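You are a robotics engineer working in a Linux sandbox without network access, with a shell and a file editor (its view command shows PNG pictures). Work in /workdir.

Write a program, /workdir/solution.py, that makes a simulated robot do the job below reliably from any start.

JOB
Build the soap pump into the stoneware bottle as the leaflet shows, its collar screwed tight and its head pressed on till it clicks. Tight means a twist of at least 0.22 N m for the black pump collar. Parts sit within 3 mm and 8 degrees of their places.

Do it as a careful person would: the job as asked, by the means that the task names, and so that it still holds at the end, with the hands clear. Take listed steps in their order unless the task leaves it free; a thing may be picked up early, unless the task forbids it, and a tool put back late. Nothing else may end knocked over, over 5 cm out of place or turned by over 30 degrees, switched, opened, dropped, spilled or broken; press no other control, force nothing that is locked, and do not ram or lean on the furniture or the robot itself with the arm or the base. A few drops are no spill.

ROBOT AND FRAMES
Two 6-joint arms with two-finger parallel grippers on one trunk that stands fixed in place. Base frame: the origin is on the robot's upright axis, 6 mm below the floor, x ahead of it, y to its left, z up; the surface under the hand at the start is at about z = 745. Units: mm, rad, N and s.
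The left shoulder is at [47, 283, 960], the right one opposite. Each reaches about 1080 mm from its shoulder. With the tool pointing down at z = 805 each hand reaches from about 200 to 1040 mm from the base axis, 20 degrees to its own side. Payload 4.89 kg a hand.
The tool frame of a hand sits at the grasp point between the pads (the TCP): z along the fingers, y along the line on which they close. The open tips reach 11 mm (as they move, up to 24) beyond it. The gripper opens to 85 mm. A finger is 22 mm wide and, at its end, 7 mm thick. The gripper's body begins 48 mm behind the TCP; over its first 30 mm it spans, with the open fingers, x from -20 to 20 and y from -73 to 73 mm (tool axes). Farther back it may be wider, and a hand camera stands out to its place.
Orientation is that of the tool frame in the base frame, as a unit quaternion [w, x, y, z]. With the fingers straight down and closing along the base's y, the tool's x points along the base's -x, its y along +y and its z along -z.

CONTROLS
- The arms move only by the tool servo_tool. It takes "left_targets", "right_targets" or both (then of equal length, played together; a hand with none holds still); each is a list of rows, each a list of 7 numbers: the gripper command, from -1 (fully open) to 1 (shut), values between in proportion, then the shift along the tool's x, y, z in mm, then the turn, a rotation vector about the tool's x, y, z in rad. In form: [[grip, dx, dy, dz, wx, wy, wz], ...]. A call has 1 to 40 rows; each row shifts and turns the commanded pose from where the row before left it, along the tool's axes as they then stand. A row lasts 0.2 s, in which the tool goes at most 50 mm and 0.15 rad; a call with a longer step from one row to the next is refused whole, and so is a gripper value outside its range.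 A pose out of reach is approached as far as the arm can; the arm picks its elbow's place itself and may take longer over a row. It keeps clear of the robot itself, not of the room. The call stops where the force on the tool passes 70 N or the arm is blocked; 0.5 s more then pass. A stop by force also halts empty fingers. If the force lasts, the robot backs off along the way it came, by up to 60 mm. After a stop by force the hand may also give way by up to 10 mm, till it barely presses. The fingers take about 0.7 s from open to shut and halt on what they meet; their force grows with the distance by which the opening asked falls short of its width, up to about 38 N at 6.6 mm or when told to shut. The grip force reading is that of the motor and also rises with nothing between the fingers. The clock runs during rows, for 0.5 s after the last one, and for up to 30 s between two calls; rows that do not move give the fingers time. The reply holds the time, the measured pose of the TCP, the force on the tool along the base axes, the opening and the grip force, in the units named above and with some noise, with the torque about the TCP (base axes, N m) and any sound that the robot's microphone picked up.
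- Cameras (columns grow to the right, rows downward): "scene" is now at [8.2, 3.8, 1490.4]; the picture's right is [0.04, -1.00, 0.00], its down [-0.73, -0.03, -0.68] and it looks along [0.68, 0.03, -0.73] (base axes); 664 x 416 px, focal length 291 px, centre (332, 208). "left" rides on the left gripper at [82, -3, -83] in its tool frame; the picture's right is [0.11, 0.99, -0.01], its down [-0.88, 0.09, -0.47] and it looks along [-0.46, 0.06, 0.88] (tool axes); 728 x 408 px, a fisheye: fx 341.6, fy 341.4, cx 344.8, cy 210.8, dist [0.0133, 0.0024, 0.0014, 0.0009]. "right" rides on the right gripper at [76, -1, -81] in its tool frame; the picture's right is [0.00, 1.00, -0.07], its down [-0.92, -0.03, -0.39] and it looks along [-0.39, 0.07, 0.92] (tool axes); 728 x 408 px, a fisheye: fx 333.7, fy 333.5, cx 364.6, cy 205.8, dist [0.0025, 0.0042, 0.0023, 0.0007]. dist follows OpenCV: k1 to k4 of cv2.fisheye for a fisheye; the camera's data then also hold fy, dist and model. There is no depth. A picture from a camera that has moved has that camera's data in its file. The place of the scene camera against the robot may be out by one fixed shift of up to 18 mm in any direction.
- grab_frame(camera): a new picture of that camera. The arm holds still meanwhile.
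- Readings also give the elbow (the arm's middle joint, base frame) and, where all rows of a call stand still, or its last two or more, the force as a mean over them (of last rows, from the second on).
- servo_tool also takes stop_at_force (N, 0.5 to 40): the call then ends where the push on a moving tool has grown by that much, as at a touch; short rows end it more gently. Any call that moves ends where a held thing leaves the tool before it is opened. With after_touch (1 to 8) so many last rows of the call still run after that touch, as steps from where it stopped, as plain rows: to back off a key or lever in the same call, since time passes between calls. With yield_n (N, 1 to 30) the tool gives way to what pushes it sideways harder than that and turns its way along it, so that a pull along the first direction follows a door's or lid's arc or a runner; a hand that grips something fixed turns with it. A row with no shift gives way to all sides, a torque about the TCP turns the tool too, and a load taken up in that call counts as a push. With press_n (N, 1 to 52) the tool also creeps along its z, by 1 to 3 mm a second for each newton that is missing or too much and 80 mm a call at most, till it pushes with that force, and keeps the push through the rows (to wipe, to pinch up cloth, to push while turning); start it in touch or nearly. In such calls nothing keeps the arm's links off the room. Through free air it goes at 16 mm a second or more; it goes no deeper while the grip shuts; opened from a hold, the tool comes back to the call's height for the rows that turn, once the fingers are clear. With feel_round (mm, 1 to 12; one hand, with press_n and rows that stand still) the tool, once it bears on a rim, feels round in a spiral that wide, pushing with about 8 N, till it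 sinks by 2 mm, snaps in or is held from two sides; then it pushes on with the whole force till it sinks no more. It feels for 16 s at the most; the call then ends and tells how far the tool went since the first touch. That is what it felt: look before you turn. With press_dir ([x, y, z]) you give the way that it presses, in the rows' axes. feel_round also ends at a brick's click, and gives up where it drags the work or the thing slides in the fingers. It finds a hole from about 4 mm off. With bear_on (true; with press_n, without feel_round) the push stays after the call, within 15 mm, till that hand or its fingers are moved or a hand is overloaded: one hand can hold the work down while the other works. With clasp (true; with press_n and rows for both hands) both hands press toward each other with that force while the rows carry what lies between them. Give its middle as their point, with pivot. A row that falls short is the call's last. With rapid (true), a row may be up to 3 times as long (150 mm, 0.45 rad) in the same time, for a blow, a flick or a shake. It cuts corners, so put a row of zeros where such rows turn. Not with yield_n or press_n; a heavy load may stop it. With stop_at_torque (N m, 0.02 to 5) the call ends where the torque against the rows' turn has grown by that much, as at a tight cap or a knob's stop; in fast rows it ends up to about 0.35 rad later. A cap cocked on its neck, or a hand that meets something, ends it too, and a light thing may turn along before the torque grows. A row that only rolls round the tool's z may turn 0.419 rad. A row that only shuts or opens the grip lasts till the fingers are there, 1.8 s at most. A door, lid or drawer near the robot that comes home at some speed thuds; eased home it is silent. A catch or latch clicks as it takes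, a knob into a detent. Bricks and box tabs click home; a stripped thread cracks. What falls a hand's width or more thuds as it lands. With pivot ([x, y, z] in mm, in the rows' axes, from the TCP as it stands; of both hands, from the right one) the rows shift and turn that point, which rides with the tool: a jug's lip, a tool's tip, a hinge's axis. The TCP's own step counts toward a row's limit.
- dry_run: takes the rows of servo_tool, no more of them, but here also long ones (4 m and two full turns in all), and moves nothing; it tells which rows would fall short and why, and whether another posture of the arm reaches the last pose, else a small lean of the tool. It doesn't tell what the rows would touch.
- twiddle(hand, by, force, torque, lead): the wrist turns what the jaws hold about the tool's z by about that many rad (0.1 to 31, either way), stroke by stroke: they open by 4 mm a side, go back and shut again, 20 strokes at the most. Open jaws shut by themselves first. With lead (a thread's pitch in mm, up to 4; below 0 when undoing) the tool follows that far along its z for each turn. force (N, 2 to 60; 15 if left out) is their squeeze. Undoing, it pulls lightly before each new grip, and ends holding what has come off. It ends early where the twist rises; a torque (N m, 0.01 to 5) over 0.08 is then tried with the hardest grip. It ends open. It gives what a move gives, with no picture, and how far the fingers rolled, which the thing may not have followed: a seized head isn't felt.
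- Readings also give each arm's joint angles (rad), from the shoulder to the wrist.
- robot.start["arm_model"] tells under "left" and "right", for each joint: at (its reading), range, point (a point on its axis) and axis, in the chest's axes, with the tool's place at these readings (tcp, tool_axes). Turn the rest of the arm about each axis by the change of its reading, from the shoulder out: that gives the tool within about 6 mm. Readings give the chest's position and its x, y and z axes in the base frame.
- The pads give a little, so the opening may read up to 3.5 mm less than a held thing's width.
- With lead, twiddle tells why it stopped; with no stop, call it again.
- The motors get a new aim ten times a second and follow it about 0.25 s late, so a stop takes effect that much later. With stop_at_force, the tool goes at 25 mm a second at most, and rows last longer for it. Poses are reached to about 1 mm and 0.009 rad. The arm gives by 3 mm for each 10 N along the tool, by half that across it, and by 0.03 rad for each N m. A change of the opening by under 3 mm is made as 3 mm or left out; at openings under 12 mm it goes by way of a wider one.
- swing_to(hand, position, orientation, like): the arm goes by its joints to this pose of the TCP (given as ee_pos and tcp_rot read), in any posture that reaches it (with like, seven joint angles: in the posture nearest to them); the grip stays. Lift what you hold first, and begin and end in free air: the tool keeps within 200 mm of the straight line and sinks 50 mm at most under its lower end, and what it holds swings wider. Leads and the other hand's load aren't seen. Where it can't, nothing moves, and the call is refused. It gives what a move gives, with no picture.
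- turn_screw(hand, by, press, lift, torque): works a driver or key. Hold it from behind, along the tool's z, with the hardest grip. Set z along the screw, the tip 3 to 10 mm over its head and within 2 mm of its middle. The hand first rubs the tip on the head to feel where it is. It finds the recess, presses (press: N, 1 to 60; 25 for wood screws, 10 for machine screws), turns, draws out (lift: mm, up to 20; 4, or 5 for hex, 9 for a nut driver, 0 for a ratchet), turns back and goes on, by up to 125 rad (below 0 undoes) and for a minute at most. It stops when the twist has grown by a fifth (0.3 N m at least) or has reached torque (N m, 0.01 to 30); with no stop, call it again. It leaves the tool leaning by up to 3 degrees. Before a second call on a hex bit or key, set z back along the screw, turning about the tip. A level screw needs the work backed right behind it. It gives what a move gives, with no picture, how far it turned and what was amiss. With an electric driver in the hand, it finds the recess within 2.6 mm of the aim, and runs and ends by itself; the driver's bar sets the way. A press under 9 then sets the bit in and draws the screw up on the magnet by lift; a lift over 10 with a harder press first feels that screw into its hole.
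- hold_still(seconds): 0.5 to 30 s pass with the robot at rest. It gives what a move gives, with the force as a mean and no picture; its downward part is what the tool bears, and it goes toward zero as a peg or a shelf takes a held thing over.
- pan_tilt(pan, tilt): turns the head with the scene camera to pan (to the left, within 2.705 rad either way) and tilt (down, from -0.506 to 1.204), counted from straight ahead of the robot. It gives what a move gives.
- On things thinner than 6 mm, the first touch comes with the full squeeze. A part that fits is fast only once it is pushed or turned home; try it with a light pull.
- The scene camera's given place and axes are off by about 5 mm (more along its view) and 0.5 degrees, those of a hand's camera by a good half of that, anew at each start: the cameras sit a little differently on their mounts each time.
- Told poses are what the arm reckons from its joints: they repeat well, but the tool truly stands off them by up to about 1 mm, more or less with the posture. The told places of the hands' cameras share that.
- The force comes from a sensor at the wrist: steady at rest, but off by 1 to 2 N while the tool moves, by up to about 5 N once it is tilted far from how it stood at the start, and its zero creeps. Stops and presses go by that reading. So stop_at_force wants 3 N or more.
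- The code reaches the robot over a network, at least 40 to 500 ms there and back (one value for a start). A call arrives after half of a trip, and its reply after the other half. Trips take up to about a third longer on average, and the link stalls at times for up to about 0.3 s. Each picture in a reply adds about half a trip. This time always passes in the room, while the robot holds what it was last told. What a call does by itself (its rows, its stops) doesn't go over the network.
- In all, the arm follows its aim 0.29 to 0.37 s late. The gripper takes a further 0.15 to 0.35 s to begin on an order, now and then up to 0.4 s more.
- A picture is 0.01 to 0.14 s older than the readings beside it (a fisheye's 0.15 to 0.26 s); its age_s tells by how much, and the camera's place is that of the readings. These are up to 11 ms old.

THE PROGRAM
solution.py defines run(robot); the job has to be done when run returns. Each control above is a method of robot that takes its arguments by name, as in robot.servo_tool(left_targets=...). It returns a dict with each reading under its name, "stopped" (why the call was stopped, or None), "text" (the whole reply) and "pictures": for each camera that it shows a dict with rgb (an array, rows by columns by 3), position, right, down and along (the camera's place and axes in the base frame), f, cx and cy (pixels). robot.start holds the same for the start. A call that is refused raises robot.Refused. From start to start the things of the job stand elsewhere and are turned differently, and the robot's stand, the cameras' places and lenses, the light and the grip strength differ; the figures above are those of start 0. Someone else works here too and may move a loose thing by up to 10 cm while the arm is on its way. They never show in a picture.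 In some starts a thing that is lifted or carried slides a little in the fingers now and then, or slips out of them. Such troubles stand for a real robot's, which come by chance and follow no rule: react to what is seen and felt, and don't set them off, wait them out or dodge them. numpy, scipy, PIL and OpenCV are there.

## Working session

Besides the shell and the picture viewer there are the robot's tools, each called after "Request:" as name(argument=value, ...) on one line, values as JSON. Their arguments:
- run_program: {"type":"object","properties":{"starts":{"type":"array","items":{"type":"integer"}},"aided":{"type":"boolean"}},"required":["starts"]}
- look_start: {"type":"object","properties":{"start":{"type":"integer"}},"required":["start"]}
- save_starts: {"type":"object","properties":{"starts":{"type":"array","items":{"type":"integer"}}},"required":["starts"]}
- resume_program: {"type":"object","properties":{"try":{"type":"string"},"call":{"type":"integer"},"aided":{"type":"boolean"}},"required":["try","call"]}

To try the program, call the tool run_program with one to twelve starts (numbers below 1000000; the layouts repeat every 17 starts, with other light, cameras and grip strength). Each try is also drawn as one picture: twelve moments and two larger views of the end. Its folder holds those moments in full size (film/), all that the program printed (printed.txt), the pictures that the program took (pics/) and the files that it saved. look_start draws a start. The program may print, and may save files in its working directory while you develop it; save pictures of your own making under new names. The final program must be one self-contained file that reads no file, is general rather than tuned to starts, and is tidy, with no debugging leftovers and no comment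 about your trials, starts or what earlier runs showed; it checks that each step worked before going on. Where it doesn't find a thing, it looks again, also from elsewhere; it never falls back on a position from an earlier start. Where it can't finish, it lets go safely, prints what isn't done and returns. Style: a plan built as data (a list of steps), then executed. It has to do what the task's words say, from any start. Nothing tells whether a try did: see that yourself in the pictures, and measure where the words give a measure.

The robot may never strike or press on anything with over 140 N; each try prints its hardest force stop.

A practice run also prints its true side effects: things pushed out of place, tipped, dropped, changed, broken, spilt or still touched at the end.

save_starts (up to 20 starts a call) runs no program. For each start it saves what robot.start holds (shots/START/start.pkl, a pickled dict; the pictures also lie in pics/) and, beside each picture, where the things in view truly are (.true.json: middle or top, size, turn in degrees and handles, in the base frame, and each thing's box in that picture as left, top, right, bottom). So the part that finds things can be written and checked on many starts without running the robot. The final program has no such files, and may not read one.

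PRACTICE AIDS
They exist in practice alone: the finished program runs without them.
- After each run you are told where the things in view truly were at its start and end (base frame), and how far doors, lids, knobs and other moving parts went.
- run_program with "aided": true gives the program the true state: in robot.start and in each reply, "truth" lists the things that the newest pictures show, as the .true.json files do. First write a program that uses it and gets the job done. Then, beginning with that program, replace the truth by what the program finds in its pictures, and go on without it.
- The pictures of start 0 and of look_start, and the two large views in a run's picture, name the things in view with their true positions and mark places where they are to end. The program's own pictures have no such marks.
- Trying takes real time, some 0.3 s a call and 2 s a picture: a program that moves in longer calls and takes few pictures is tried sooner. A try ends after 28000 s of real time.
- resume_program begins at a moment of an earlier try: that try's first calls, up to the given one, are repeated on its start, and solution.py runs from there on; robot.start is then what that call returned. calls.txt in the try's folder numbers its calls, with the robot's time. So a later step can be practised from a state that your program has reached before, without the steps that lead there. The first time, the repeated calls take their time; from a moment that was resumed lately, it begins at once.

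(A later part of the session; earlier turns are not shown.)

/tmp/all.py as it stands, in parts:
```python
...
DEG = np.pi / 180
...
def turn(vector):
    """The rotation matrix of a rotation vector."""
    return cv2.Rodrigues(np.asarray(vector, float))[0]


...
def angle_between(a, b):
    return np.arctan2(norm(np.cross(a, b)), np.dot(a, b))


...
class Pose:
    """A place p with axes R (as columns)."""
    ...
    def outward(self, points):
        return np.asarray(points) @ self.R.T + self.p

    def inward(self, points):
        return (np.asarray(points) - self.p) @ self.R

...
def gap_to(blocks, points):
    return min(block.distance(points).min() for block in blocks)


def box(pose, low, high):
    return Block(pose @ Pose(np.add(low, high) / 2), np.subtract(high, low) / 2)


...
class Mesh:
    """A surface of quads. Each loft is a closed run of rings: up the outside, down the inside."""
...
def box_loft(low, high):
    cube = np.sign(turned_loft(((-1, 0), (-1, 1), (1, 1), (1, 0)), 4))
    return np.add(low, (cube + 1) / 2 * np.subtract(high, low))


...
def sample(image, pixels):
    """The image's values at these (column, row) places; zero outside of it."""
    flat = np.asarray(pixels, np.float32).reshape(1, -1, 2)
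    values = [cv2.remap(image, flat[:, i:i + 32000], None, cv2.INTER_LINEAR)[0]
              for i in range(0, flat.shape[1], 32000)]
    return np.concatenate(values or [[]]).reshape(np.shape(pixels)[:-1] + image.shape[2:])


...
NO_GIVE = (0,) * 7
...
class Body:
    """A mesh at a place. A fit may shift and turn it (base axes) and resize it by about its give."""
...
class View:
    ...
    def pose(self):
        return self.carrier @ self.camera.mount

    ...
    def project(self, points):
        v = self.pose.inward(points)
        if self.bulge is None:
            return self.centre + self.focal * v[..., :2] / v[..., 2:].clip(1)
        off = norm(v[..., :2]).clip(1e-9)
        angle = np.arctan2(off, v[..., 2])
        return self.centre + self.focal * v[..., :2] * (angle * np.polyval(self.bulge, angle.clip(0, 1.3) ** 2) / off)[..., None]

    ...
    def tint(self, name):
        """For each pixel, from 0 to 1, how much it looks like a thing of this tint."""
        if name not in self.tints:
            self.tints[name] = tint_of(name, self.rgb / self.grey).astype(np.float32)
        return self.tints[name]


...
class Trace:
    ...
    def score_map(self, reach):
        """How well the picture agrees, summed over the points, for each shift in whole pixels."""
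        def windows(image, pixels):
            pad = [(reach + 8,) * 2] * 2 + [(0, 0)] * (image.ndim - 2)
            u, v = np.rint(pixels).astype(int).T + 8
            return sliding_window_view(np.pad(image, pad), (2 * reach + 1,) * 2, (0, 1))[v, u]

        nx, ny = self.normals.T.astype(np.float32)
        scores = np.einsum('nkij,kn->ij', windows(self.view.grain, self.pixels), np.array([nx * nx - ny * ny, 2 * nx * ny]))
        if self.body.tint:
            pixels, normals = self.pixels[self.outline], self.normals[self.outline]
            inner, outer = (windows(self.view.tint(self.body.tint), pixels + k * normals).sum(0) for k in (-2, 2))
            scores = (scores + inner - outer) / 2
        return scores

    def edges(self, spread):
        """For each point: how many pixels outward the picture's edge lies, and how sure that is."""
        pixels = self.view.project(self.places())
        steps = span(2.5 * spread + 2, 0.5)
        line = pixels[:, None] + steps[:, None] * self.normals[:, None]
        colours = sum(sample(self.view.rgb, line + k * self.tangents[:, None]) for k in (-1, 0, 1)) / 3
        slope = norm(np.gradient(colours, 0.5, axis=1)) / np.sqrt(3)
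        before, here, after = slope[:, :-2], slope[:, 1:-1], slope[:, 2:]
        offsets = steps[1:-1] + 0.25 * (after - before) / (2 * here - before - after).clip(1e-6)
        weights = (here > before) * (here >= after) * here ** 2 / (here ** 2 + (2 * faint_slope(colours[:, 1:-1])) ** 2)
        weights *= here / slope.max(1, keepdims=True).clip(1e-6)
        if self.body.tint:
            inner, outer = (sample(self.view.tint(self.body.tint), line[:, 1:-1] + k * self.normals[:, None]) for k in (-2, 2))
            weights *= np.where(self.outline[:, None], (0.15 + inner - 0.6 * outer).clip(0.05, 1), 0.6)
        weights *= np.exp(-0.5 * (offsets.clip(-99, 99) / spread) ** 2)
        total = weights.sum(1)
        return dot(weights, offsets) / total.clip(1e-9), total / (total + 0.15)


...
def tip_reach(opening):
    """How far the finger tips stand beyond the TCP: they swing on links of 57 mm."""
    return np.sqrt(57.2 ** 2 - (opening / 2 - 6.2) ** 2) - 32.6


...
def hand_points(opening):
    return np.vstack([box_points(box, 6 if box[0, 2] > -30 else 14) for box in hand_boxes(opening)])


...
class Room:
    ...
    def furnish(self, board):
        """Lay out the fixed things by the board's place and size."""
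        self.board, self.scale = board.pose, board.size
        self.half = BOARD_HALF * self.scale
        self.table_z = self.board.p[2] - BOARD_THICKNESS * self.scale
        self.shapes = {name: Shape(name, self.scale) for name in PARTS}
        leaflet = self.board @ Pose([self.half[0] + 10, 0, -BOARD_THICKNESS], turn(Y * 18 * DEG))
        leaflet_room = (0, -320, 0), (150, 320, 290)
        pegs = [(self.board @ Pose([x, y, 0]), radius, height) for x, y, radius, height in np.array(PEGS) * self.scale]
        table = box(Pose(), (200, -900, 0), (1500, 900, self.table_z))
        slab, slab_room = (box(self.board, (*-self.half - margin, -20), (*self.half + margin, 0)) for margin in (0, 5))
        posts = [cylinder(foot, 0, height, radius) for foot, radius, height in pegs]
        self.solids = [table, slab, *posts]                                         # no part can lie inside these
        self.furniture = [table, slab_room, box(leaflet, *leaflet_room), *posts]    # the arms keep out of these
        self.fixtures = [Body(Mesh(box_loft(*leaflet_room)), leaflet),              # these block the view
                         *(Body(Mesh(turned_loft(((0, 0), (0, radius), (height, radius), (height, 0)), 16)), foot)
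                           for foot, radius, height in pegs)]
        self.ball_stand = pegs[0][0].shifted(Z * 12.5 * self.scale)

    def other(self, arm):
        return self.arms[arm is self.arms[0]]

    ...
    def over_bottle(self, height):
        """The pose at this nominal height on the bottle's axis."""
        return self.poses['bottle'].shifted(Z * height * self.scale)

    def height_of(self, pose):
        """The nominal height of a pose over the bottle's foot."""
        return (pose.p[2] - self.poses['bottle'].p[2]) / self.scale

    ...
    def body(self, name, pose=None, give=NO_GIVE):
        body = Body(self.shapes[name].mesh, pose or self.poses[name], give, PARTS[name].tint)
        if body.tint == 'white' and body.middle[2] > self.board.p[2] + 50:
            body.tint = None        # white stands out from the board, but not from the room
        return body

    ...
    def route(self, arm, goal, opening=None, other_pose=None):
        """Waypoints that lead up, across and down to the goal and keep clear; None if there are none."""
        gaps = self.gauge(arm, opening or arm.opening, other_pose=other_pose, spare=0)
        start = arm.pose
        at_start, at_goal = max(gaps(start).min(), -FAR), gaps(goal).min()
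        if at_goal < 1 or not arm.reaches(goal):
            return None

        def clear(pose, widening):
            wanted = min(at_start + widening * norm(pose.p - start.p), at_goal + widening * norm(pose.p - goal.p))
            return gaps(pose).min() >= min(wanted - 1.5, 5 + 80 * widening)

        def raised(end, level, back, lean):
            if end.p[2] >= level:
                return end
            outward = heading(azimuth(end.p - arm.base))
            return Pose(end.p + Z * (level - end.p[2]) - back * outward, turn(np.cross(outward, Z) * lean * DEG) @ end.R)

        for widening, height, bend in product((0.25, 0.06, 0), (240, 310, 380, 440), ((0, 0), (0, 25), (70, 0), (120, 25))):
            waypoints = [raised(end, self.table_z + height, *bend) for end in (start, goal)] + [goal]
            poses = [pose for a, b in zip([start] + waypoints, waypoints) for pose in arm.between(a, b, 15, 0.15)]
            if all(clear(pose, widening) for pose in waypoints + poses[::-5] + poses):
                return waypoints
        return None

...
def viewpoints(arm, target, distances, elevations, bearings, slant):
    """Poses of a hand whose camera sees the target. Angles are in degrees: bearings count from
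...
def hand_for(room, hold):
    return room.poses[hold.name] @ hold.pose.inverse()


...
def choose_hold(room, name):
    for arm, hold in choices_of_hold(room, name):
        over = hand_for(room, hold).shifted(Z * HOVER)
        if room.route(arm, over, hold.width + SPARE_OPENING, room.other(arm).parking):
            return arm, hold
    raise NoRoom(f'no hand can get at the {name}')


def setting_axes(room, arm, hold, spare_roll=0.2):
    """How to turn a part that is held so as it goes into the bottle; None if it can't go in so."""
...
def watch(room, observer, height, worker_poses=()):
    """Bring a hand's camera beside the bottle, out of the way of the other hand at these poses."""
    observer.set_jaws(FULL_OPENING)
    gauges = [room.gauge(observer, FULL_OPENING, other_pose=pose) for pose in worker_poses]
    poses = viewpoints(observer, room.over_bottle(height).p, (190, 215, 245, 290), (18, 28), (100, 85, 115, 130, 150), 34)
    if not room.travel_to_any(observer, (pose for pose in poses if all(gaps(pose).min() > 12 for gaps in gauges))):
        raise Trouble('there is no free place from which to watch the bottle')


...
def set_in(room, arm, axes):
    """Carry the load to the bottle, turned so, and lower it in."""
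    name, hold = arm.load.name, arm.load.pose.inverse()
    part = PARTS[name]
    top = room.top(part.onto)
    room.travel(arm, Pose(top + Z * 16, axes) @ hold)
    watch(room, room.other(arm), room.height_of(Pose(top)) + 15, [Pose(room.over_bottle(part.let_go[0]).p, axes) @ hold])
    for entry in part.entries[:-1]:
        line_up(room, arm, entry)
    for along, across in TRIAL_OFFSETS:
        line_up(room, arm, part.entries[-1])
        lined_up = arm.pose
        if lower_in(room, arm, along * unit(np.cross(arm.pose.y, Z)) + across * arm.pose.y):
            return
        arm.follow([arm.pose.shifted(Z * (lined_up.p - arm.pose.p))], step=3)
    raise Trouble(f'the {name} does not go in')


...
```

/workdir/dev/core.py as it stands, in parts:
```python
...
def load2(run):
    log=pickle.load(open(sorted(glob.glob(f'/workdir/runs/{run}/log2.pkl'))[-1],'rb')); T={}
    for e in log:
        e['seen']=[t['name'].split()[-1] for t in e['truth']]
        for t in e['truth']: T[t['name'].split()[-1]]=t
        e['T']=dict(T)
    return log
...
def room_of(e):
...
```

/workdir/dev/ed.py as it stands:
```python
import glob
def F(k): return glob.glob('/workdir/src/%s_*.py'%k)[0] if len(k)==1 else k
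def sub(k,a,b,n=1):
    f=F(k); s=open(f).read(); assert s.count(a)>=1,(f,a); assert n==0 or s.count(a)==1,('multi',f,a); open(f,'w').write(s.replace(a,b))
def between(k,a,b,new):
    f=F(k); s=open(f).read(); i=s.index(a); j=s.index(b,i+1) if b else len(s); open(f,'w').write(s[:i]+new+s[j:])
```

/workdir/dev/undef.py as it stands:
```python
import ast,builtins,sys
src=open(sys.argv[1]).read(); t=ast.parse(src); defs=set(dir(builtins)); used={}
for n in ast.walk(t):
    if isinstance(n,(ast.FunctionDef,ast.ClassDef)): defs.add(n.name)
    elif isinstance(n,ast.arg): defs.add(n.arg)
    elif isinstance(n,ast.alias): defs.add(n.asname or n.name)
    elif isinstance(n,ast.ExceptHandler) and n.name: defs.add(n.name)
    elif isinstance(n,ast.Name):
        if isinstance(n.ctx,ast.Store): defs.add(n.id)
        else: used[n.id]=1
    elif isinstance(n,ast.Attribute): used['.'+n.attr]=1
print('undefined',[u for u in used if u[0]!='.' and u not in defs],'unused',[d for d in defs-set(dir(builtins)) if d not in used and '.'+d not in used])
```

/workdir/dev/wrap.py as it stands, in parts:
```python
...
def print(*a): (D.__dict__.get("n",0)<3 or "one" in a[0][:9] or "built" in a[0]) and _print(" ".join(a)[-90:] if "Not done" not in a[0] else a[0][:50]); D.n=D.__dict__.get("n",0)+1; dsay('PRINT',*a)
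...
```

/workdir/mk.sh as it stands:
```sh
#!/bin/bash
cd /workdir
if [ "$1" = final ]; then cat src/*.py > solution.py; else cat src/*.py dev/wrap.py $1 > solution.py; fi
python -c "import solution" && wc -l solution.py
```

```bash
cd /workdir/dev && cat > t40.py <<'EOF'
from core import *
import glob,os
seen=set()
for d in sorted(glob.glob('/workdir/runs/033_start*')+glob.glob('/workdir/runs/036_start*')+glob.glob('/workdir/runs/042_start*')):
    run=os.path.basename(d)
    try: log=load2(run)
    except Exception as e: continue
    for i,e in enumerate(log):
        if not e['tag'].endswith('fetch'): continue
        n=e['tag'].split('/')[0].split()[1]
        if n not in e['poses']: continue
        room=room_of(e); room.bottle_lost=False
        q=abs(room.board.inward(room.poses[n].p)[:2])-room.half
        if not -15<q.max()<35: continue
        for a in room.arms: a.pose=a.parking; a.opening=85
        try:
            a,h=choose_hold(room,n); s='%s lean %.0f pad %s set %s'%(a.side,angle_between(h.pose.z,-Z)/DEG,h.pose.outward(h.pinch)-Z*tip_reach(h.width),setting_axes(room,a,h) is not None)
        except NoRoom: s='NOROOM'
        print(run,i,n,'edge %.1f z %.1f tilt %.0f'%(q.max(),room.poses[n].p[2]-room.table_z,angle_between(room.poses[n].z,Z)/DEG),s,flush=True)
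EOF
timeout 550 python t40.py
```

```text
033_start124 18 chamber edge 10.4 z 11.7 tilt 84 left lean 55 pad [ 0. -0. -5.] set True
033_start124 68 sleeve edge 30.8 z -0.0 tilt 0 right lean 0 pad [ 0.  0. -5.] set True
033_start125 84 sleeve edge 32.6 z -0.0 tilt 0 right lean 0 pad [ 0.  0. -5.] set True
033_start128 18 chamber edge 4.0 z 11.4 tilt 84 left lean 42 pad [ 0. -0. -5.] set True
033_start130 66 sleeve edge 16.7 z -0.0 tilt 0 right lean 0 pad [ 0.  0. -5.] set True
033_start130 82 head edge 23.2 z -0.0 tilt 0 right lean 0 pad [ 0.  0. -6.] set True
033_start132 9 seal edge 11.9 z -0.0 tilt 0 left lean 0 pad [-7.   0.  -3.5] set True
033_start132 122 sleeve edge 16.3 z -0.0 tilt 0 right lean 0 pad [-2. -0. -5.] set True
033_start133 75 sleeve edge 16.0 z -0.0 tilt 0 right lean 0 pad [-2. -0. -5.] set True
033_start134 85 head edge 28.3 z -0.0 tilt 0 right lean 0 pad [ 0.  0. -4.] set True
033_start135 9 seal edge -9.9 z 8.5 tilt 0 right lean 0 pad [ 0.  0. -5.] set True
036_start136 18 chamber edge 9.8 z 11.8 tilt 84 left lean 55 pad [ 4.  0. -3.] set False
036_start137 9 seal edge -4.5 z 8.6 tilt 0 left lean 0 pad [ 0.  0. -5.] set True
036_start138 149 sleeve edge 16.8 z -0.0 tilt 0 right lean 0 pad [ 0.  0. -5.] set True
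036_start139 9 seal edge 3.7 z 5.1 tilt 30 right lean 6 pad [-0.  0. -4.] set True
036_start139 117 sleeve edge 22.0 z -0.0 tilt 0 left lean 0 pad [ 0.  0. -5.] set True
036_start140 9 seal edge 33.5 z 0.0 tilt 0 left lean 0 pad [ 0.  0. -5.] set True
036_start140 18 seal edge 17.9 z -0.0 tilt 0 left lean 0 pad [ 0.  0. -5.] set True
036_start141 18 chamber edge 10.7 z 11.7 tilt 84 left lean 55 pad [ 0.  0. -5.] set True
036_start141 75 sleeve edge 30.5 z 0.0 tilt 0 right lean 0 pad [ 0.  0. -5.] set True
036_start143 110 sleeve edge -14.0 z 8.5 tilt 0 right lean 0 pad [ 0.  0. -5.] set True
036_start145 18 chamber edge 3.8 z 11.4 tilt 84 left lean 42 pad [ 0.  0. -5.] set True
036_start145 27 chamber edge 4.4 z 11.4 tilt 84 left lean 42 pad [ 0.  0. -5.] set True
036_start145 34 chamber edge 10.8 z 11.3 tilt 84 left lean 84 pad [-0.   0.  -2.7] set True
036_start149 9 seal edge 14.4 z -0.0 tilt 0 left lean 0 pad [-4.  0. -5.] set True
036_start149 18 seal edge 14.1 z 0.1 tilt 0 left lean 0 pad [-4.  0. -5.] set True
036_start149 27 seal edge 14.1 z 0.1 tilt 0 left lean 0 pad [-4.  0. -5.] set True
036_start149 36 seal edge 14.1 z 0.0 tilt 0 left lean 0 pad [-4. -0. -5.] set True
036_start149 45 seal edge 14.1 z 0.1 tilt 0 left lean 0 pad [-4.  0. -5.] set True
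036_start149 54 seal edge 14.0 z 0.1 tilt 0 left lean 0 pad [-4. -0. -5.] set True
036_start149 122 sleeve edge 17.1 z -0.0 tilt 0 right lean 0 pad [ 0.  0. -5.] set True
036_start149 131 sleeve edge 22.1 z -0.0 tilt 0 right lean 0 pad [ 0.  0. -5.] set True
042_start136 18 chamber edge 9.6 z 11.8 tilt 84 left lean 55 pad [ 4. -0. -3.] set False
042_start136 124 sleeve edge -14.2 z 8.8 tilt 0 right lean 0 pad [ 0.  0. -5.] set True
042_start137 9 seal edge -4.5 z 8.6 tilt 0 left lean 0 pad [ 0.  0. -5.] set True
042_start137 18 seal edge 3.2 z 17.4 tilt 152 left lean 115 pad [-7.   0.  -3.5] set False
042_start137 147 sleeve edge 7.3 z 9.8 tilt 90 right lean 84 pad [ 4.  0. -3.] set False
042_start139 9 seal edge 3.7 z 5.0 tilt 30 right lean 6 pad [ 0.   0.  -2.7] set True
042_start139 102 sleeve edge 22.0 z -0.0 tilt 0 left lean 0 pad [ 0.  0. -5.] set True
042_start142 113 sleeve edge 32.5 z -0.0 tilt 0 right lean 0 pad [ 0.  0. -5.] set True
042_start149 9 seal edge 14.5 z -0.0 tilt 0 left lean 0 pad [-4.  0. -5.] set True
042_start149 18 seal edge 14.5 z 0.0 tilt 0 left lean 0 pad [-4.  0. -5.] set True
042_start149 27 seal edge 14.5 z 0.0 tilt 0 left lean 0 pad [-4.  0. -5.] set True
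042_start150 122 sleeve edge 16.3 z -0.0 tilt 0 right lean 0 pad [-2. -0. -5.] set True
042_start152 9 seal edge -8.0 z 8.6 tilt 0 right lean 0 pad [ 0.  0. -5.] set True
042_start153 27 chamber edge 9.4 z 11.8 tilt 84 left lean 55 pad [ 4. -0. -3.] set False
042_start153 36 chamber edge -1.9 z 11.9 tilt 84 left lean 42 pad [ 0.  0. -5.] set True
042_start154 9 seal edge -3.6 z 8.6 tilt 0 left lean 0 pad [ 0.  0. -5.] set True
042_start154 111 sleeve edge 7.1 z 5.2 tilt 15 right lean 6 pad [ 0. -0. -5.] set True
```

```bash
cd /workdir && grep -h "take .*\(chamber\|seal\).*#" runs/036_start136/trace.txt runs/042_start153/trace.txt runs/042_start149/trace.txt | cut -c1-150; grep -h "take .*seal" runs/042_start149/trace.txt | cut -c1-150; cd dev; cat > t41.py <<'EOF'
from core import *
for run,i,n in (('042_start149',9,'seal'),('036_start149',9,'seal'),('033_start132',9,'seal'),('036_start136',18,'chamber'),('033_start124',18,'chamber'),('033_start128',18,'chamber')):
    log=load2(run); e=log[i]
    for margin in (2.5,4,5):
        room=room_of(e); room.bottle_lost=False
        room.furniture[1]=box(room.board, (*-room.half - margin, -20), (*room.half + margin, 0))
        for a in room.arms: a.pose=a.parking; a.opening=85
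        a,h=choose_hold(room,n); hand=hand_for(room,h)
        print(run,margin,a.side,'lean %.0f'%(angle_between(h.pose.z,-Z)/DEG),h.pose.outward(h.pinch)-Z*tip_reach(h.width),'y.bx %.2f'%(hand.y@room.board.x),'z',hand.z,setting_axes(room,a,h) is not None,
          'clear',['%.1f'%gap_to([room.solids[1]],hand.outward(hand_points(w))) for w in (h.width+2,h.width+14)], 'table %.1f'%gap_to([room.solids[0]],hand.outward(hand_points(h.width))))
EOF
python t41.py
```

```text
  32   67   74     take left seal w35 lean 0 pad [ 0.  0. -5.] #9 -> None m0.75 opening 16.0
  77  157  190     take left chamber w6 lean 55 pad [ 4.  0. -3.] #18 -> None m0.58 opening 6.0
 119  257  269     take left chamber w33 lean 42 pad [-0. -0. -5.] #27 -> None m0.63 opening 32.8
  32   67   61     take left seal w35 lean 0 pad [ 0.  0. -5.] #9 -> None m0.75 opening 15.8
  75  162  133     take left seal w35 lean 0 pad [ 0.  0. -5.] #18 -> None m0.74 opening 15.8
 121  252  242     take left chamber w6 lean 55 pad [ 4. -0. -3.] #27 -> None m0.60 opening 6.1
 163  347  309     take left chamber w33 lean 42 pad [ 0.  0. -5.] #36 -> None m0.72 opening 32.8
 108  193  181     take left seal w34 lean 0 pad [ 0.  0. -5.] #27 -> None m0.64 opening 15.2
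 158  269  279     take right chamber w21 lean 84 pad [ 0. -0. -5.] #38 -> None m0.74 opening 20.3
 201  352  340     take right chamber w21 lean 84 pad [-0.  0. -5.] #47 -> None m0.72 opening 20.0
 243  439  411     take left chamber w31 lean 42 pad [-0. -0. -5.] #56 -> None m0.69 opening 31.2
  27   44   71     take left seal w34 lean 0 pad [ 0.  0. -5.]
  65  113  123     take left seal w34 lean 0 pad [ 0.  0. -5.]
 103  182  172     take left seal w34 lean 0 pad [ 0.  0. -5.]
 108  193  181     take left seal w34 lean 0 pad [ 0.  0. -5.] #27 -> None m0.64 opening 15.2
042_start149 2.5 left lean 0 [ 0.  0. -5.] y.bx -0.00 z [ 0.  0. -1.] True clear ['3.5', '3.5'] table 2.8
042_start149 4 left lean 0 [-2.  0. -5.] y.bx -0.00 z [ 0.  0. -1.] True clear ['5.5', '5.5'] table 2.8
042_start149 5 left lean 0 [-4.  0. -5.] y.bx -0.00 z [ 0.  0. -1.] True clear ['7.5', '7.5'] table 2.8
036_start149 2.5 left lean 0 [ 0.  0. -5.] y.bx -0.00 z [ 0.  0. -1.] True clear ['3.4', '3.4'] table 2.8
036_start149 4 left lean 0 [-2.  0. -5.] y.bx -0.00 z [ 0.  0. -1.] True clear ['5.4', '5.4'] table 2.8
036_start149 5 left lean 0 [-4.  0. -5.] y.bx -0.00 z [ 0.  0. -1.] True clear ['7.4', '7.4'] table 2.8
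033_start132 2.5 left lean 0 [-4. -0. -5.] y.bx -0.00 z [ 0.  0. -1.] True clear ['4.9', '4.9'] table 2.9
033_start132 4 left lean 0 [-4. -0. -5.] y.bx -0.00 z [ 0.  0. -1.] True clear ['4.9', '4.9'] table 2.9
033_start132 5 left lean 0 [-7.   0.  -3.5] y.bx -0.00 z [ 0.  0. -1.] True clear ['7.9', '7.9'] table 4.4
036_start136 2.5 left lean 55 [ 4.  0. -3.] y.bx 0.22 z [ 0.48 -0.03 -0.88] False clear ['3.3', '3.4'] table 12.2
036_start136 4 left lean 55 [ 4.  0. -3.] y.bx 0.22 z [ 0.48 -0.03 -0.88] False clear ['3.3', '3.4'] table 12.2
036_start136 5 left lean 55 [ 4.  0. -3.] y.bx 0.22 z [ 0.48 -0.03 -0.88] False clear ['3.3', '3.4'] table 12.2
033_start124 2.5 left lean 55 [ 0. -0. -5.] y.bx 0.54 z [ 0.32  0.41 -0.85] True clear ['1.0', '0.8'] table 9.9
033_start124 4 left lean 55 [ 0. -0. -5.] y.bx 0.54 z [ 0.32  0.41 -0.85] True clear ['1.0', '0.8'] table 9.9
033_start124 5 left lean 55 [ 0. -0. -5.] y.bx 0.54 z [ 0.32  0.41 -0.85] True clear ['1.0', '0.8'] table 9.9
033_start128 2.5 left lean 42 [ 0. -0. -5.] y.bx 0.24 z [ 0.66 -0.01 -0.75] True clear ['5.2', '6.3'] table 13.6
033_start128 4 left lean 42 [ 0. -0. -5.] y.bx 0.24 z [ 0.66 -0.01 -0.75] True clear ['5.2', '6.3'] table 13.6
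033_start128 5 left lean 42 [ 0. -0. -5.] y.bx 0.24 z [ 0.66 -0.01 -0.75] True clear ['5.2', '6.3'] table 13.6
```

```bash
cd /workdir && python - <<'EOF'
import sys; sys.path.insert(0,'dev')
from ed import *
sub('e',"for margin in (0, 5))","for margin in (0, 4))")
sub('e','''        self.fixtures = [Body(Mesh(box_loft(*leaflet_room)), leaflet),              # these block the view
''','''        self.fixtures = [Body(Mesh(box_loft(*leaflet_room)), leaflet),              # these block the view
                         replace(board, give=NO_GIVE),
''')
sub('c',"        return self.centre + self.focal * v[..., :2] * (angle * np.polyval(self.bulge, angle.clip(0, 1.3) ** 2) / off)[..., None]",
"""        bent = angle * np.polyval(self.bulge, angle.clip(0, 1.3) ** 2)
        return self.centre + self.focal * v[..., :2] * (bent / off)[..., None]""")
sub('c',"        scores = np.einsum('nkij,kn->ij', windows(self.view.grain, self.pixels), np.array([nx * nx - ny * ny, 2 * nx * ny]))",
"""        grain = np.array([nx * nx - ny * ny, 2 * nx * ny])
        scores = np.einsum('nkij,kn->ij', windows(self.view.grain, self.pixels), grain)""")
sub('c',"            inner, outer = (sample(self.view.tint(self.body.tint), line[:, 1:-1] + k * self.normals[:, None]) for k in (-2, 2))",
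"""            tint = self.view.tint(self.body.tint)
            inner, outer = (sample(tint, line[:, 1:-1] + k * self.normals[:, None]) for k in (-2, 2))""")
sub('e',"            return Pose(end.p + Z * (level - end.p[2]) - back * outward, turn(np.cross(outward, Z) * lean * DEG) @ end.R)",
"""            leaning = turn(np.cross(outward, Z) * lean * DEG) @ end.R
            return Pose(end.p + Z * (level - end.p[2]) - back * outward, leaning)""")
sub('e',"        for widening, height, bend in product((0.25, 0.06, 0), (240, 310, 380, 440), ((0, 0), (0, 25), (70, 0), (120, 25))):",
"""        bends = (0, 0), (0, 25), (70, 0), (120, 25)
        for widening, height, bend in product((0.25, 0.06, 0), (240, 310, 380, 440), bends):""")
sub('h',"    poses = viewpoints(observer, room.over_bottle(height).p, (190, 215, 245, 290), (18, 28), (100, 85, 115, 130, 150), 34)",
"""    target = room.over_bottle(height).p
    poses = viewpoints(observer, target, (190, 215, 245, 290), (18, 28), (100, 85, 115, 130, 150), 34)""")
sub('h',"    watch(room, room.other(arm), room.height_of(Pose(top)) + 15, [Pose(room.over_bottle(part.let_go[0]).p, axes) @ hold])",
"""    lowest = Pose(room.over_bottle(part.let_go[0]).p, axes) @ hold
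    watch(room, room.other(arm), room.height_of(Pose(top)) + 15, [lowest])""")
EOF
cat src/*.py > /tmp/all.py; python dev/undef.py /tmp/all.py; ./mk.sh; awk 'length>120 {print FILENAME": "FNR": "length}' src/*.py; timeout 500 python dev/mock.py 0.05 3 2>&1 | tail -15
```

```text
undefined [] unused ['__matmul__', '_', '__init__']
2039 solution.py
lower the white chamber through the seal: the bottle is not where it was
The pump is built.
calls 545 pics 110 t 0 real 54 cpu 55
```

```bash
cd /workdir && python - <<'EOF'
import sys; sys.path.insert(0,'dev')
from ed import *
sub('e','''                         replace(board, give=NO_GIVE),
''','')
EOF
cat src/*.py > /tmp/all.py; python dev/undef.py /tmp/all.py; ./mk.sh; timeout 500 python dev/mock.py 0.0 1 2>&1 | tail -5
```

```text
undefined [] unused ['__init__', '_', '__matmul__']
2038 solution.py
The pump is built.
calls 452 pics 86 t 0 real 39 cpu 40
```

Request:
run_program(starts=[200,201,202,203,204,205,206,207,208,209,210,211])

```text
start 200: the program ran to its end; ended at 955 s after 548 calls; force stops 0; side effects: none; picture: runs/043_start200/film.png
truly, at the start (base frame, mm): red neck seal middle [537.0, 135.0, 748.0], turned -80.0 degrees; white pump chamber middle [754.0, -193.0, 760.0], turned -159.0 degrees; pump spring middle [740.0, -275.0, 764.0], turned -39.0 degrees; blue piston middle [741.0, 53.0, 778.0], turned 42.0 degrees; yellow lock sleeve middle [557.0, -152.0, 750.0], turned -86.0 degrees; black pump collar middle [806.0, -133.0, 765.0], turned 30.0 degrees; black pump head middle [621.0, -302.0, 762.0], turned -15.0 degrees; stoneware bottle middle [661.0, -126.0, 815.0], turned -85.0 degrees; pump parts board middle [712.0, -122.0, 773.0], turned -85.0 degrees
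truly, at the end (base frame, mm): yellow lock sleeve middle [663.0, -129.0, 903.0], turned -81.0 degrees; black pump collar middle [663.0, -129.0, 882.0], turned -81.0 degrees; black pump head middle [647.0, -130.0, 923.0], turned -87.0 degrees; stoneware bottle middle [663.0, -129.0, 815.0], turned -85.0 degrees
The pump is built.
calls 548 pics 106 t 955 real 1490 cpu 61

start 201: the program ran to its end; ended at 938 s after 460 calls; force stops 0; side effects: none; picture: runs/043_start201/film.png
truly, at the start (base frame, mm): red neck seal middle [575.0, 14.0, 755.0], turned -149.0 degrees; white pump chamber middle [676.0, 98.0, 760.0], turned -82.0 degrees; pump spring middle [729.0, -239.0, 763.0], turned 149.0 degrees; blue piston middle [704.0, -154.0, 777.0], turned -40.0 degrees; yellow lock sleeve middle [493.0, -68.0, 749.0], turned 133.0 degrees; black pump collar middle [722.0, 55.0, 764.0], turned 110.0 degrees; black pump head middle [547.0, -311.0, 761.0], turned -27.0 degrees; stoneware bottle middle [600.0, -47.0, 815.0], turned -92.0 degrees; pump parts board middle [652.0, -48.0, 772.0], turned -92.0 degrees
truly, at the end (base frame, mm): yellow lock sleeve middle [602.0, -45.0, 905.0], turned -154.0 degrees; black pump collar middle [601.0, -45.0, 883.0], turned 21.0 degrees; black pump head middle [586.0, -45.0, 925.0], turned -91.0 degrees; stoneware bottle middle [601.0, -45.0, 815.0], turned -92.0 degrees
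The pump is built.
calls 460 pics 86 t 938 real 1604 cpu 54

start 202: the program ran to its end; ended at 1141 s after 560 calls; force stops 0; side effects: none; picture: runs/043_start202/film.png
truly, at the start (base frame, mm): red neck seal middle [706.0, 56.0, 756.0], turned -57.0 degrees; white pump chamber middle [786.0, 166.0, 761.0], turned 76.0 degrees; steel valve ball middle [723.0, 170.0, 769.0], turned -80.0 degrees; pump spring middle [782.0, 122.0, 764.0], turned 44.0 degrees; yellow lock sleeve middle [779.0, -264.0, 759.0], turned 20.0 degrees; black pump collar middle [914.0, -189.0, 765.0], turned -76.0 degrees; black pump head middle [668.0, -20.0, 753.0], turned 167.0 degrees; stoneware bottle middle [784.0, -9.0, 819.0], turned -80.0 degrees
truly, at the end (base frame, mm): yellow lock sleeve middle [787.0, -9.0, 912.0], turned 85.0 degrees; black pump collar middle [786.0, -9.0, 889.0], turned 153.0 degrees; black pump head middle [770.0, -11.0, 932.0], turned -84.0 degrees
set the blue piston on the spring: the piston has slipped out of the fingers
set the blue piston on the spring: the piston has slipped out of the fingers
The pump is built.
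calls 560 pics 111 t 1141 real 1486 cpu 68

start 203: the program ran to its end; ended at 1074 s after 501 calls; force stops 0; side effects: none; picture: runs/043_start203/film.png
truly, at the start (base frame, mm): red neck seal middle [700.0, -94.0, 758.0], turned -120.0 degrees; white pump chamber middle [900.0, -14.0, 763.0], turned 78.0 degrees; pump spring middle [925.0, 152.0, 767.0], turned -3.0 degrees; blue piston middle [820.0, -67.0, 781.0], turned -33.0 degrees; yellow lock sleeve middle [583.0, -173.0, 752.0], turned 33.0 degrees; black pump collar middle [775.0, -167.0, 768.0], turned 165.0 degrees; black pump head middle [748.0, -243.0, 765.0], turned -110.0 degrees; stoneware bottle middle [787.0, -25.0, 819.0], turned -95.0 degrees
truly, at the end (base frame, mm): yellow lock sleeve middle [790.0, -26.0, 909.0], turned 97.0 degrees; black pump collar middle [790.0, -26.0, 887.0], turned 85.0 degrees; black pump head middle [774.0, -24.0, 929.0], turned -97.0 degrees
lower the white chamber through the seal: the chamber has slipped out of the fingers
The pump is built.
calls 501 pics 93 t 1073 real 1598 cpu 53

start 204: the program ran to its end; ended at 1207 s after 657 calls; force stops 0; side effects: none; picture: runs/043_start204/film.png
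truly, at the start (base frame, mm): red neck seal middle [553.0, 170.0, 759.0], turned 127.0 degrees; white pump chamber middle [782.0, 125.0, 764.0], turned -93.0 degrees; steel valve ball middle [613.0, 77.0, 772.0], turned -81.0 degrees; pump spring middle [849.0, -145.0, 768.0], turned 160.0 degrees; blue piston middle [672.0, 67.0, 783.0], turned 55.0 degrees; yellow lock sleeve middle [607.0, -208.0, 762.0], turned -158.0 degrees; black pump collar middle [828.0, -220.0, 769.0], turned -176.0 degrees; black pump head middle [628.0, -254.0, 766.0], turned -178.0 degrees; stoneware bottle middle [671.0, -102.0, 822.0], turned -81.0 degrees; pump parts board middle [724.0, -94.0, 777.0], turned -81.0 degrees
truly, at the end (base frame, mm): yellow lock sleeve middle [671.0, -105.0, 915.0], turned -66.0 degrees; black pump collar middle [671.0, -104.0, 893.0], turned -57.0 degrees; black pump head middle [655.0, -108.0, 936.0], turned -80.0 degrees; stoneware bottle middle [671.0, -104.0, 822.0], turned -80.0 degrees
lower the white chamber through the seal: the chamber has slipped out of the fingers
set the blue piston on the spring: the piston has slipped out of the fingers
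The pump is built.
calls 657 pics 129 t 1206 real 1558 cpu 73

start 205: the program ran to its end; ended at 804 s after 450 calls; force stops 0; side effects: none; picture: runs/043_start205/film.png
truly, at the start (base frame, mm): red neck seal middle [489.0, 158.0, 747.0], turned -124.0 degrees; white pump chamber middle [686.0, 215.0, 752.0], turned 22.0 degrees; steel valve ball middle [542.0, 278.0, 759.0], turned -88.0 degrees; pump spring middle [672.0, -7.0, 755.0], turned 104.0 degrees; blue piston middle [683.0, 29.0, 770.0], turned -47.0 degrees; yellow lock sleeve middle [486.0, -92.0, 745.0], turned 13.0 degrees; black pump collar middle [740.0, -25.0, 756.0], turned -93.0 degrees; black pump head middle [557.0, -159.0, 753.0], turned -26.0 degrees; stoneware bottle middle [578.0, 99.0, 808.0], turned -88.0 degrees; pump parts board middle [630.0, 101.0, 764.0], turned -88.0 degrees; pump leaflet middle [886.0, 118.0, 866.0], turned -87.0 degrees
truly, at the end (base frame, mm): yellow lock sleeve middle [579.0, 99.0, 898.0], turned -92.0 degrees; black pump collar middle [578.0, 99.0, 876.0], turned -125.0 degrees; black pump head middle [562.0, 98.0, 917.0], turned -87.0 degrees; stoneware bottle middle [578.0, 99.0, 808.0], turned -87.0 degrees; pump parts board middle [630.0, 101.0, 764.0], turned -88.0 degrees
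The pump is built.
calls 450 pics 84 t 804 real 1420 cpu 52

start 206: the program ran to its end; ended at 815 s after 450 calls; force stops 0; side effects: none; picture: runs/043_start206/film.png
truly, at the start (base frame, mm): red neck seal middle [459.0, -195.0, 753.0], turned -60.0 degrees; white pump chamber middle [759.0, -136.0, 767.0], turned 11.0 degrees; pump spring middle [798.0, -101.0, 771.0], turned 88.0 degrees; blue piston middle [740.0, 75.0, 786.0], turned -146.0 degrees; yellow lock sleeve middle [539.0, -173.0, 756.0], turned 6.0 degrees; black pump collar middle [662.0, -308.0, 772.0], turned 144.0 degrees; black pump head middle [568.0, -263.0, 769.0], turned 55.0 degrees; stoneware bottle middle [677.0, -66.0, 825.0], turned -102.0 degrees
truly, at the end (base frame, mm): yellow lock sleeve middle [679.0, -67.0, 919.0], turned 89.0 degrees; black pump collar middle [679.0, -67.0, 896.0], turned 175.0 degrees; black pump head middle [663.0, -63.0, 939.0], turned -102.0 degrees; stoneware bottle middle [679.0, -67.0, 825.0], turned -102.0 degrees
The pump is built.
calls 450 pics 82 t 815 real 1398 cpu 53

start 207: the program ran to its end; ended at 1106 s after 579 calls; force stops 0; side effects: none; picture: runs/043_start207/film.png
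truly, at the start (base frame, mm): red neck seal middle [716.0, -147.0, 752.0], turned -16.0 degrees; white pump chamber middle [957.0, 218.0, 761.0], turned 5.0 degrees; pump spring middle [976.0, -128.0, 764.0], turned 101.0 degrees; blue piston middle [916.0, -135.0, 779.0], turned -63.0 degrees; yellow lock sleeve middle [692.0, 20.0, 750.0], turned 5.0 degrees; black pump collar middle [908.0, -213.0, 765.0], turned -89.0 degrees; black pump head middle [786.0, -251.0, 762.0], turned -13.0 degrees; stoneware bottle middle [809.0, -4.0, 818.0], turned -87.0 degrees
truly, at the end (base frame, mm): yellow lock sleeve middle [812.0, -5.0, 911.0], turned -56.0 degrees; black pump collar middle [812.0, -5.0, 888.0], turned -11.0 degrees; black pump head middle [796.0, -6.0, 930.0], turned -88.0 degrees
set the red seal into the neck: the seal does not sit in the fingers as it should
set the black collar over the piston: the collar has slipped out of the fingers
set the head on, its nozzle over the label: the head has slipped out of the fingers
The pump is built.
calls 579 pics 113 t 1106 real 1779 cpu 65

start 208: the program ran to its end; ended at 1816 s after 994 calls; force stops 0; side effects: none; picture: runs/043_start208/film.png
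truly, at the start (base frame, mm): red neck seal middle [453.0, 28.0, 754.0], turned -150.0 degrees; white pump chamber middle [653.0, 10.0, 768.0], turned 131.0 degrees; steel valve ball middle [539.0, 203.0, 775.0], turned -87.0 degrees; pump spring middle [704.0, -47.0, 772.0], turned -153.0 degrees; blue piston middle [593.0, 81.0, 786.0], turned -63.0 degrees; yellow lock sleeve middle [499.0, 195.0, 766.0], turned 148.0 degrees; black pump collar middle [753.0, 46.0, 772.0], turned 112.0 degrees; black pump head middle [521.0, -174.0, 769.0], turned -154.0 degrees; stoneware bottle middle [578.0, 24.0, 824.0], turned -87.0 degrees; pump parts board middle [630.0, 27.0, 781.0], turned -87.0 degrees; pump leaflet middle [891.0, 53.0, 882.0], turned -85.0 degrees
truly, at the end (base frame, mm): blue piston middle [580.0, 24.0, 910.0], turned -37.0 degrees; yellow lock sleeve middle [580.0, 25.0, 914.0], turned 94.0 degrees; black pump collar middle [580.0, 25.0, 892.0], turned -44.0 degrees; black pump head middle [543.0, 254.0, 768.0], turned 4.0 degrees; stoneware bottle middle [580.0, 25.0, 824.0], turned -86.0 degrees; pump parts board middle [630.0, 27.0, 781.0], turned -87.0 degrees
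set the head on, its nozzle over the label: the head has slipped out of the fingers
set the head on, its nozzle over the label: the head is not found
set the head on, its nozzle over the label: the head is not found
Not done: set the head on, its nozzle over the lab
calls 994 pics 245 t 1816 real 2182 cpu 199

start 209: the program ran to its end; ended at 776 s after 440 calls; force stops 0; side effects: none; picture: runs/043_start209/film.png
truly, at the start (base frame, mm): red neck seal middle [572.0, -138.0, 760.0], turned -76.0 degrees; white pump chamber middle [821.0, 80.0, 764.0], turned -64.0 degrees; steel valve ball middle [638.0, 110.0, 772.0], turned -98.0 degrees; pump spring middle [650.0, -202.0, 768.0], turned -143.0 degrees; blue piston middle [747.0, 139.0, 783.0], turned 43.0 degrees; yellow lock sleeve middle [505.0, -160.0, 754.0], turned 74.0 degrees; black pump collar middle [806.0, -159.0, 769.0], turned 84.0 degrees; black pump head middle [533.0, -297.0, 766.0], turned -174.0 degrees; stoneware bottle middle [642.0, -77.0, 822.0], turned -98.0 degrees
truly, at the end (base frame, mm): yellow lock sleeve middle [644.0, -76.0, 914.0], turned 115.0 degrees; black pump collar middle [643.0, -76.0, 892.0], turned -155.0 degrees; black pump head middle [627.0, -74.0, 934.0], turned -98.0 degrees; stoneware bottle middle [643.0, -76.0, 822.0], turned -98.0 degrees
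The pump is built.
calls 440 pics 82 t 776 real 1244 cpu 50

start 210: the program ran to its end; ended at 1156 s after 566 calls; force stops 0; side effects: none; picture: runs/043_start210/film.png
truly, at the start (base frame, mm): red neck seal middle [505.0, 26.0, 755.0], turned 117.0 degrees; white pump chamber middle [644.0, -2.0, 760.0], turned -48.0 degrees; steel valve ball middle [527.0, 204.0, 768.0], turned -88.0 degrees; pump spring middle [597.0, -152.0, 764.0], turned -163.0 degrees; blue piston middle [698.0, 157.0, 779.0], turned 130.0 degrees; yellow lock sleeve middle [441.0, -106.0, 749.0], turned 114.0 degrees; black pump collar middle [689.0, -174.0, 765.0], turned 152.0 degrees; black pump head middle [359.0, -140.0, 753.0], turned 51.0 degrees; stoneware bottle middle [565.0, 16.0, 819.0], turned -88.0 degrees; pump parts board middle [620.0, 18.0, 773.0], turned -88.0 degrees
truly, at the end (base frame, mm): yellow lock sleeve middle [566.0, 14.0, 914.0], turned 127.0 degrees; black pump collar middle [566.0, 14.0, 891.0], turned -13.0 degrees; black pump head middle [549.0, 15.0, 935.0], turned -91.0 degrees; stoneware bottle middle [566.0, 14.0, 819.0], turned -87.0 degrees; pump parts board middle [620.0, 18.0, 773.0], turned -88.0 degrees
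set the head on, its nozzle over the label: the head has slipped out of the fingers
The pump is built.
calls 566 pics 111 t 1155 real 1729 cpu 75

start 211: the program ran to its end; ended at 936 s after 536 calls; force stops 0; side effects: none; picture: runs/043_start211/film.png
truly, at the start (base frame, mm): red neck seal middle [806.0, 236.0, 747.0], turned -11.0 degrees; white pump chamber middle [935.0, 10.0, 752.0], turned -22.0 degrees; pump spring middle [775.0, 61.0, 755.0], turned 156.0 degrees; blue piston middle [826.0, 126.0, 769.0], turned 41.0 degrees; yellow lock sleeve middle [670.0, -325.0, 749.0], turned 129.0 degrees; black pump collar middle [864.0, -219.0, 756.0], turned -85.0 degrees; black pump head middle [665.0, -189.0, 753.0], turned -158.0 degrees; stoneware bottle middle [766.0, -50.0, 807.0], turned -103.0 degrees
truly, at the end (base frame, mm): yellow lock sleeve middle [767.0, -52.0, 897.0], turned -167.0 degrees; black pump collar middle [767.0, -52.0, 876.0], turned -5.0 degrees; black pump head middle [751.0, -48.0, 917.0], turned -102.0 degrees
set the red seal into the neck: the seal touched something short of its opening
The pump is built.
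calls 536 pics 104 t 936 real 1456 cpu 55
```

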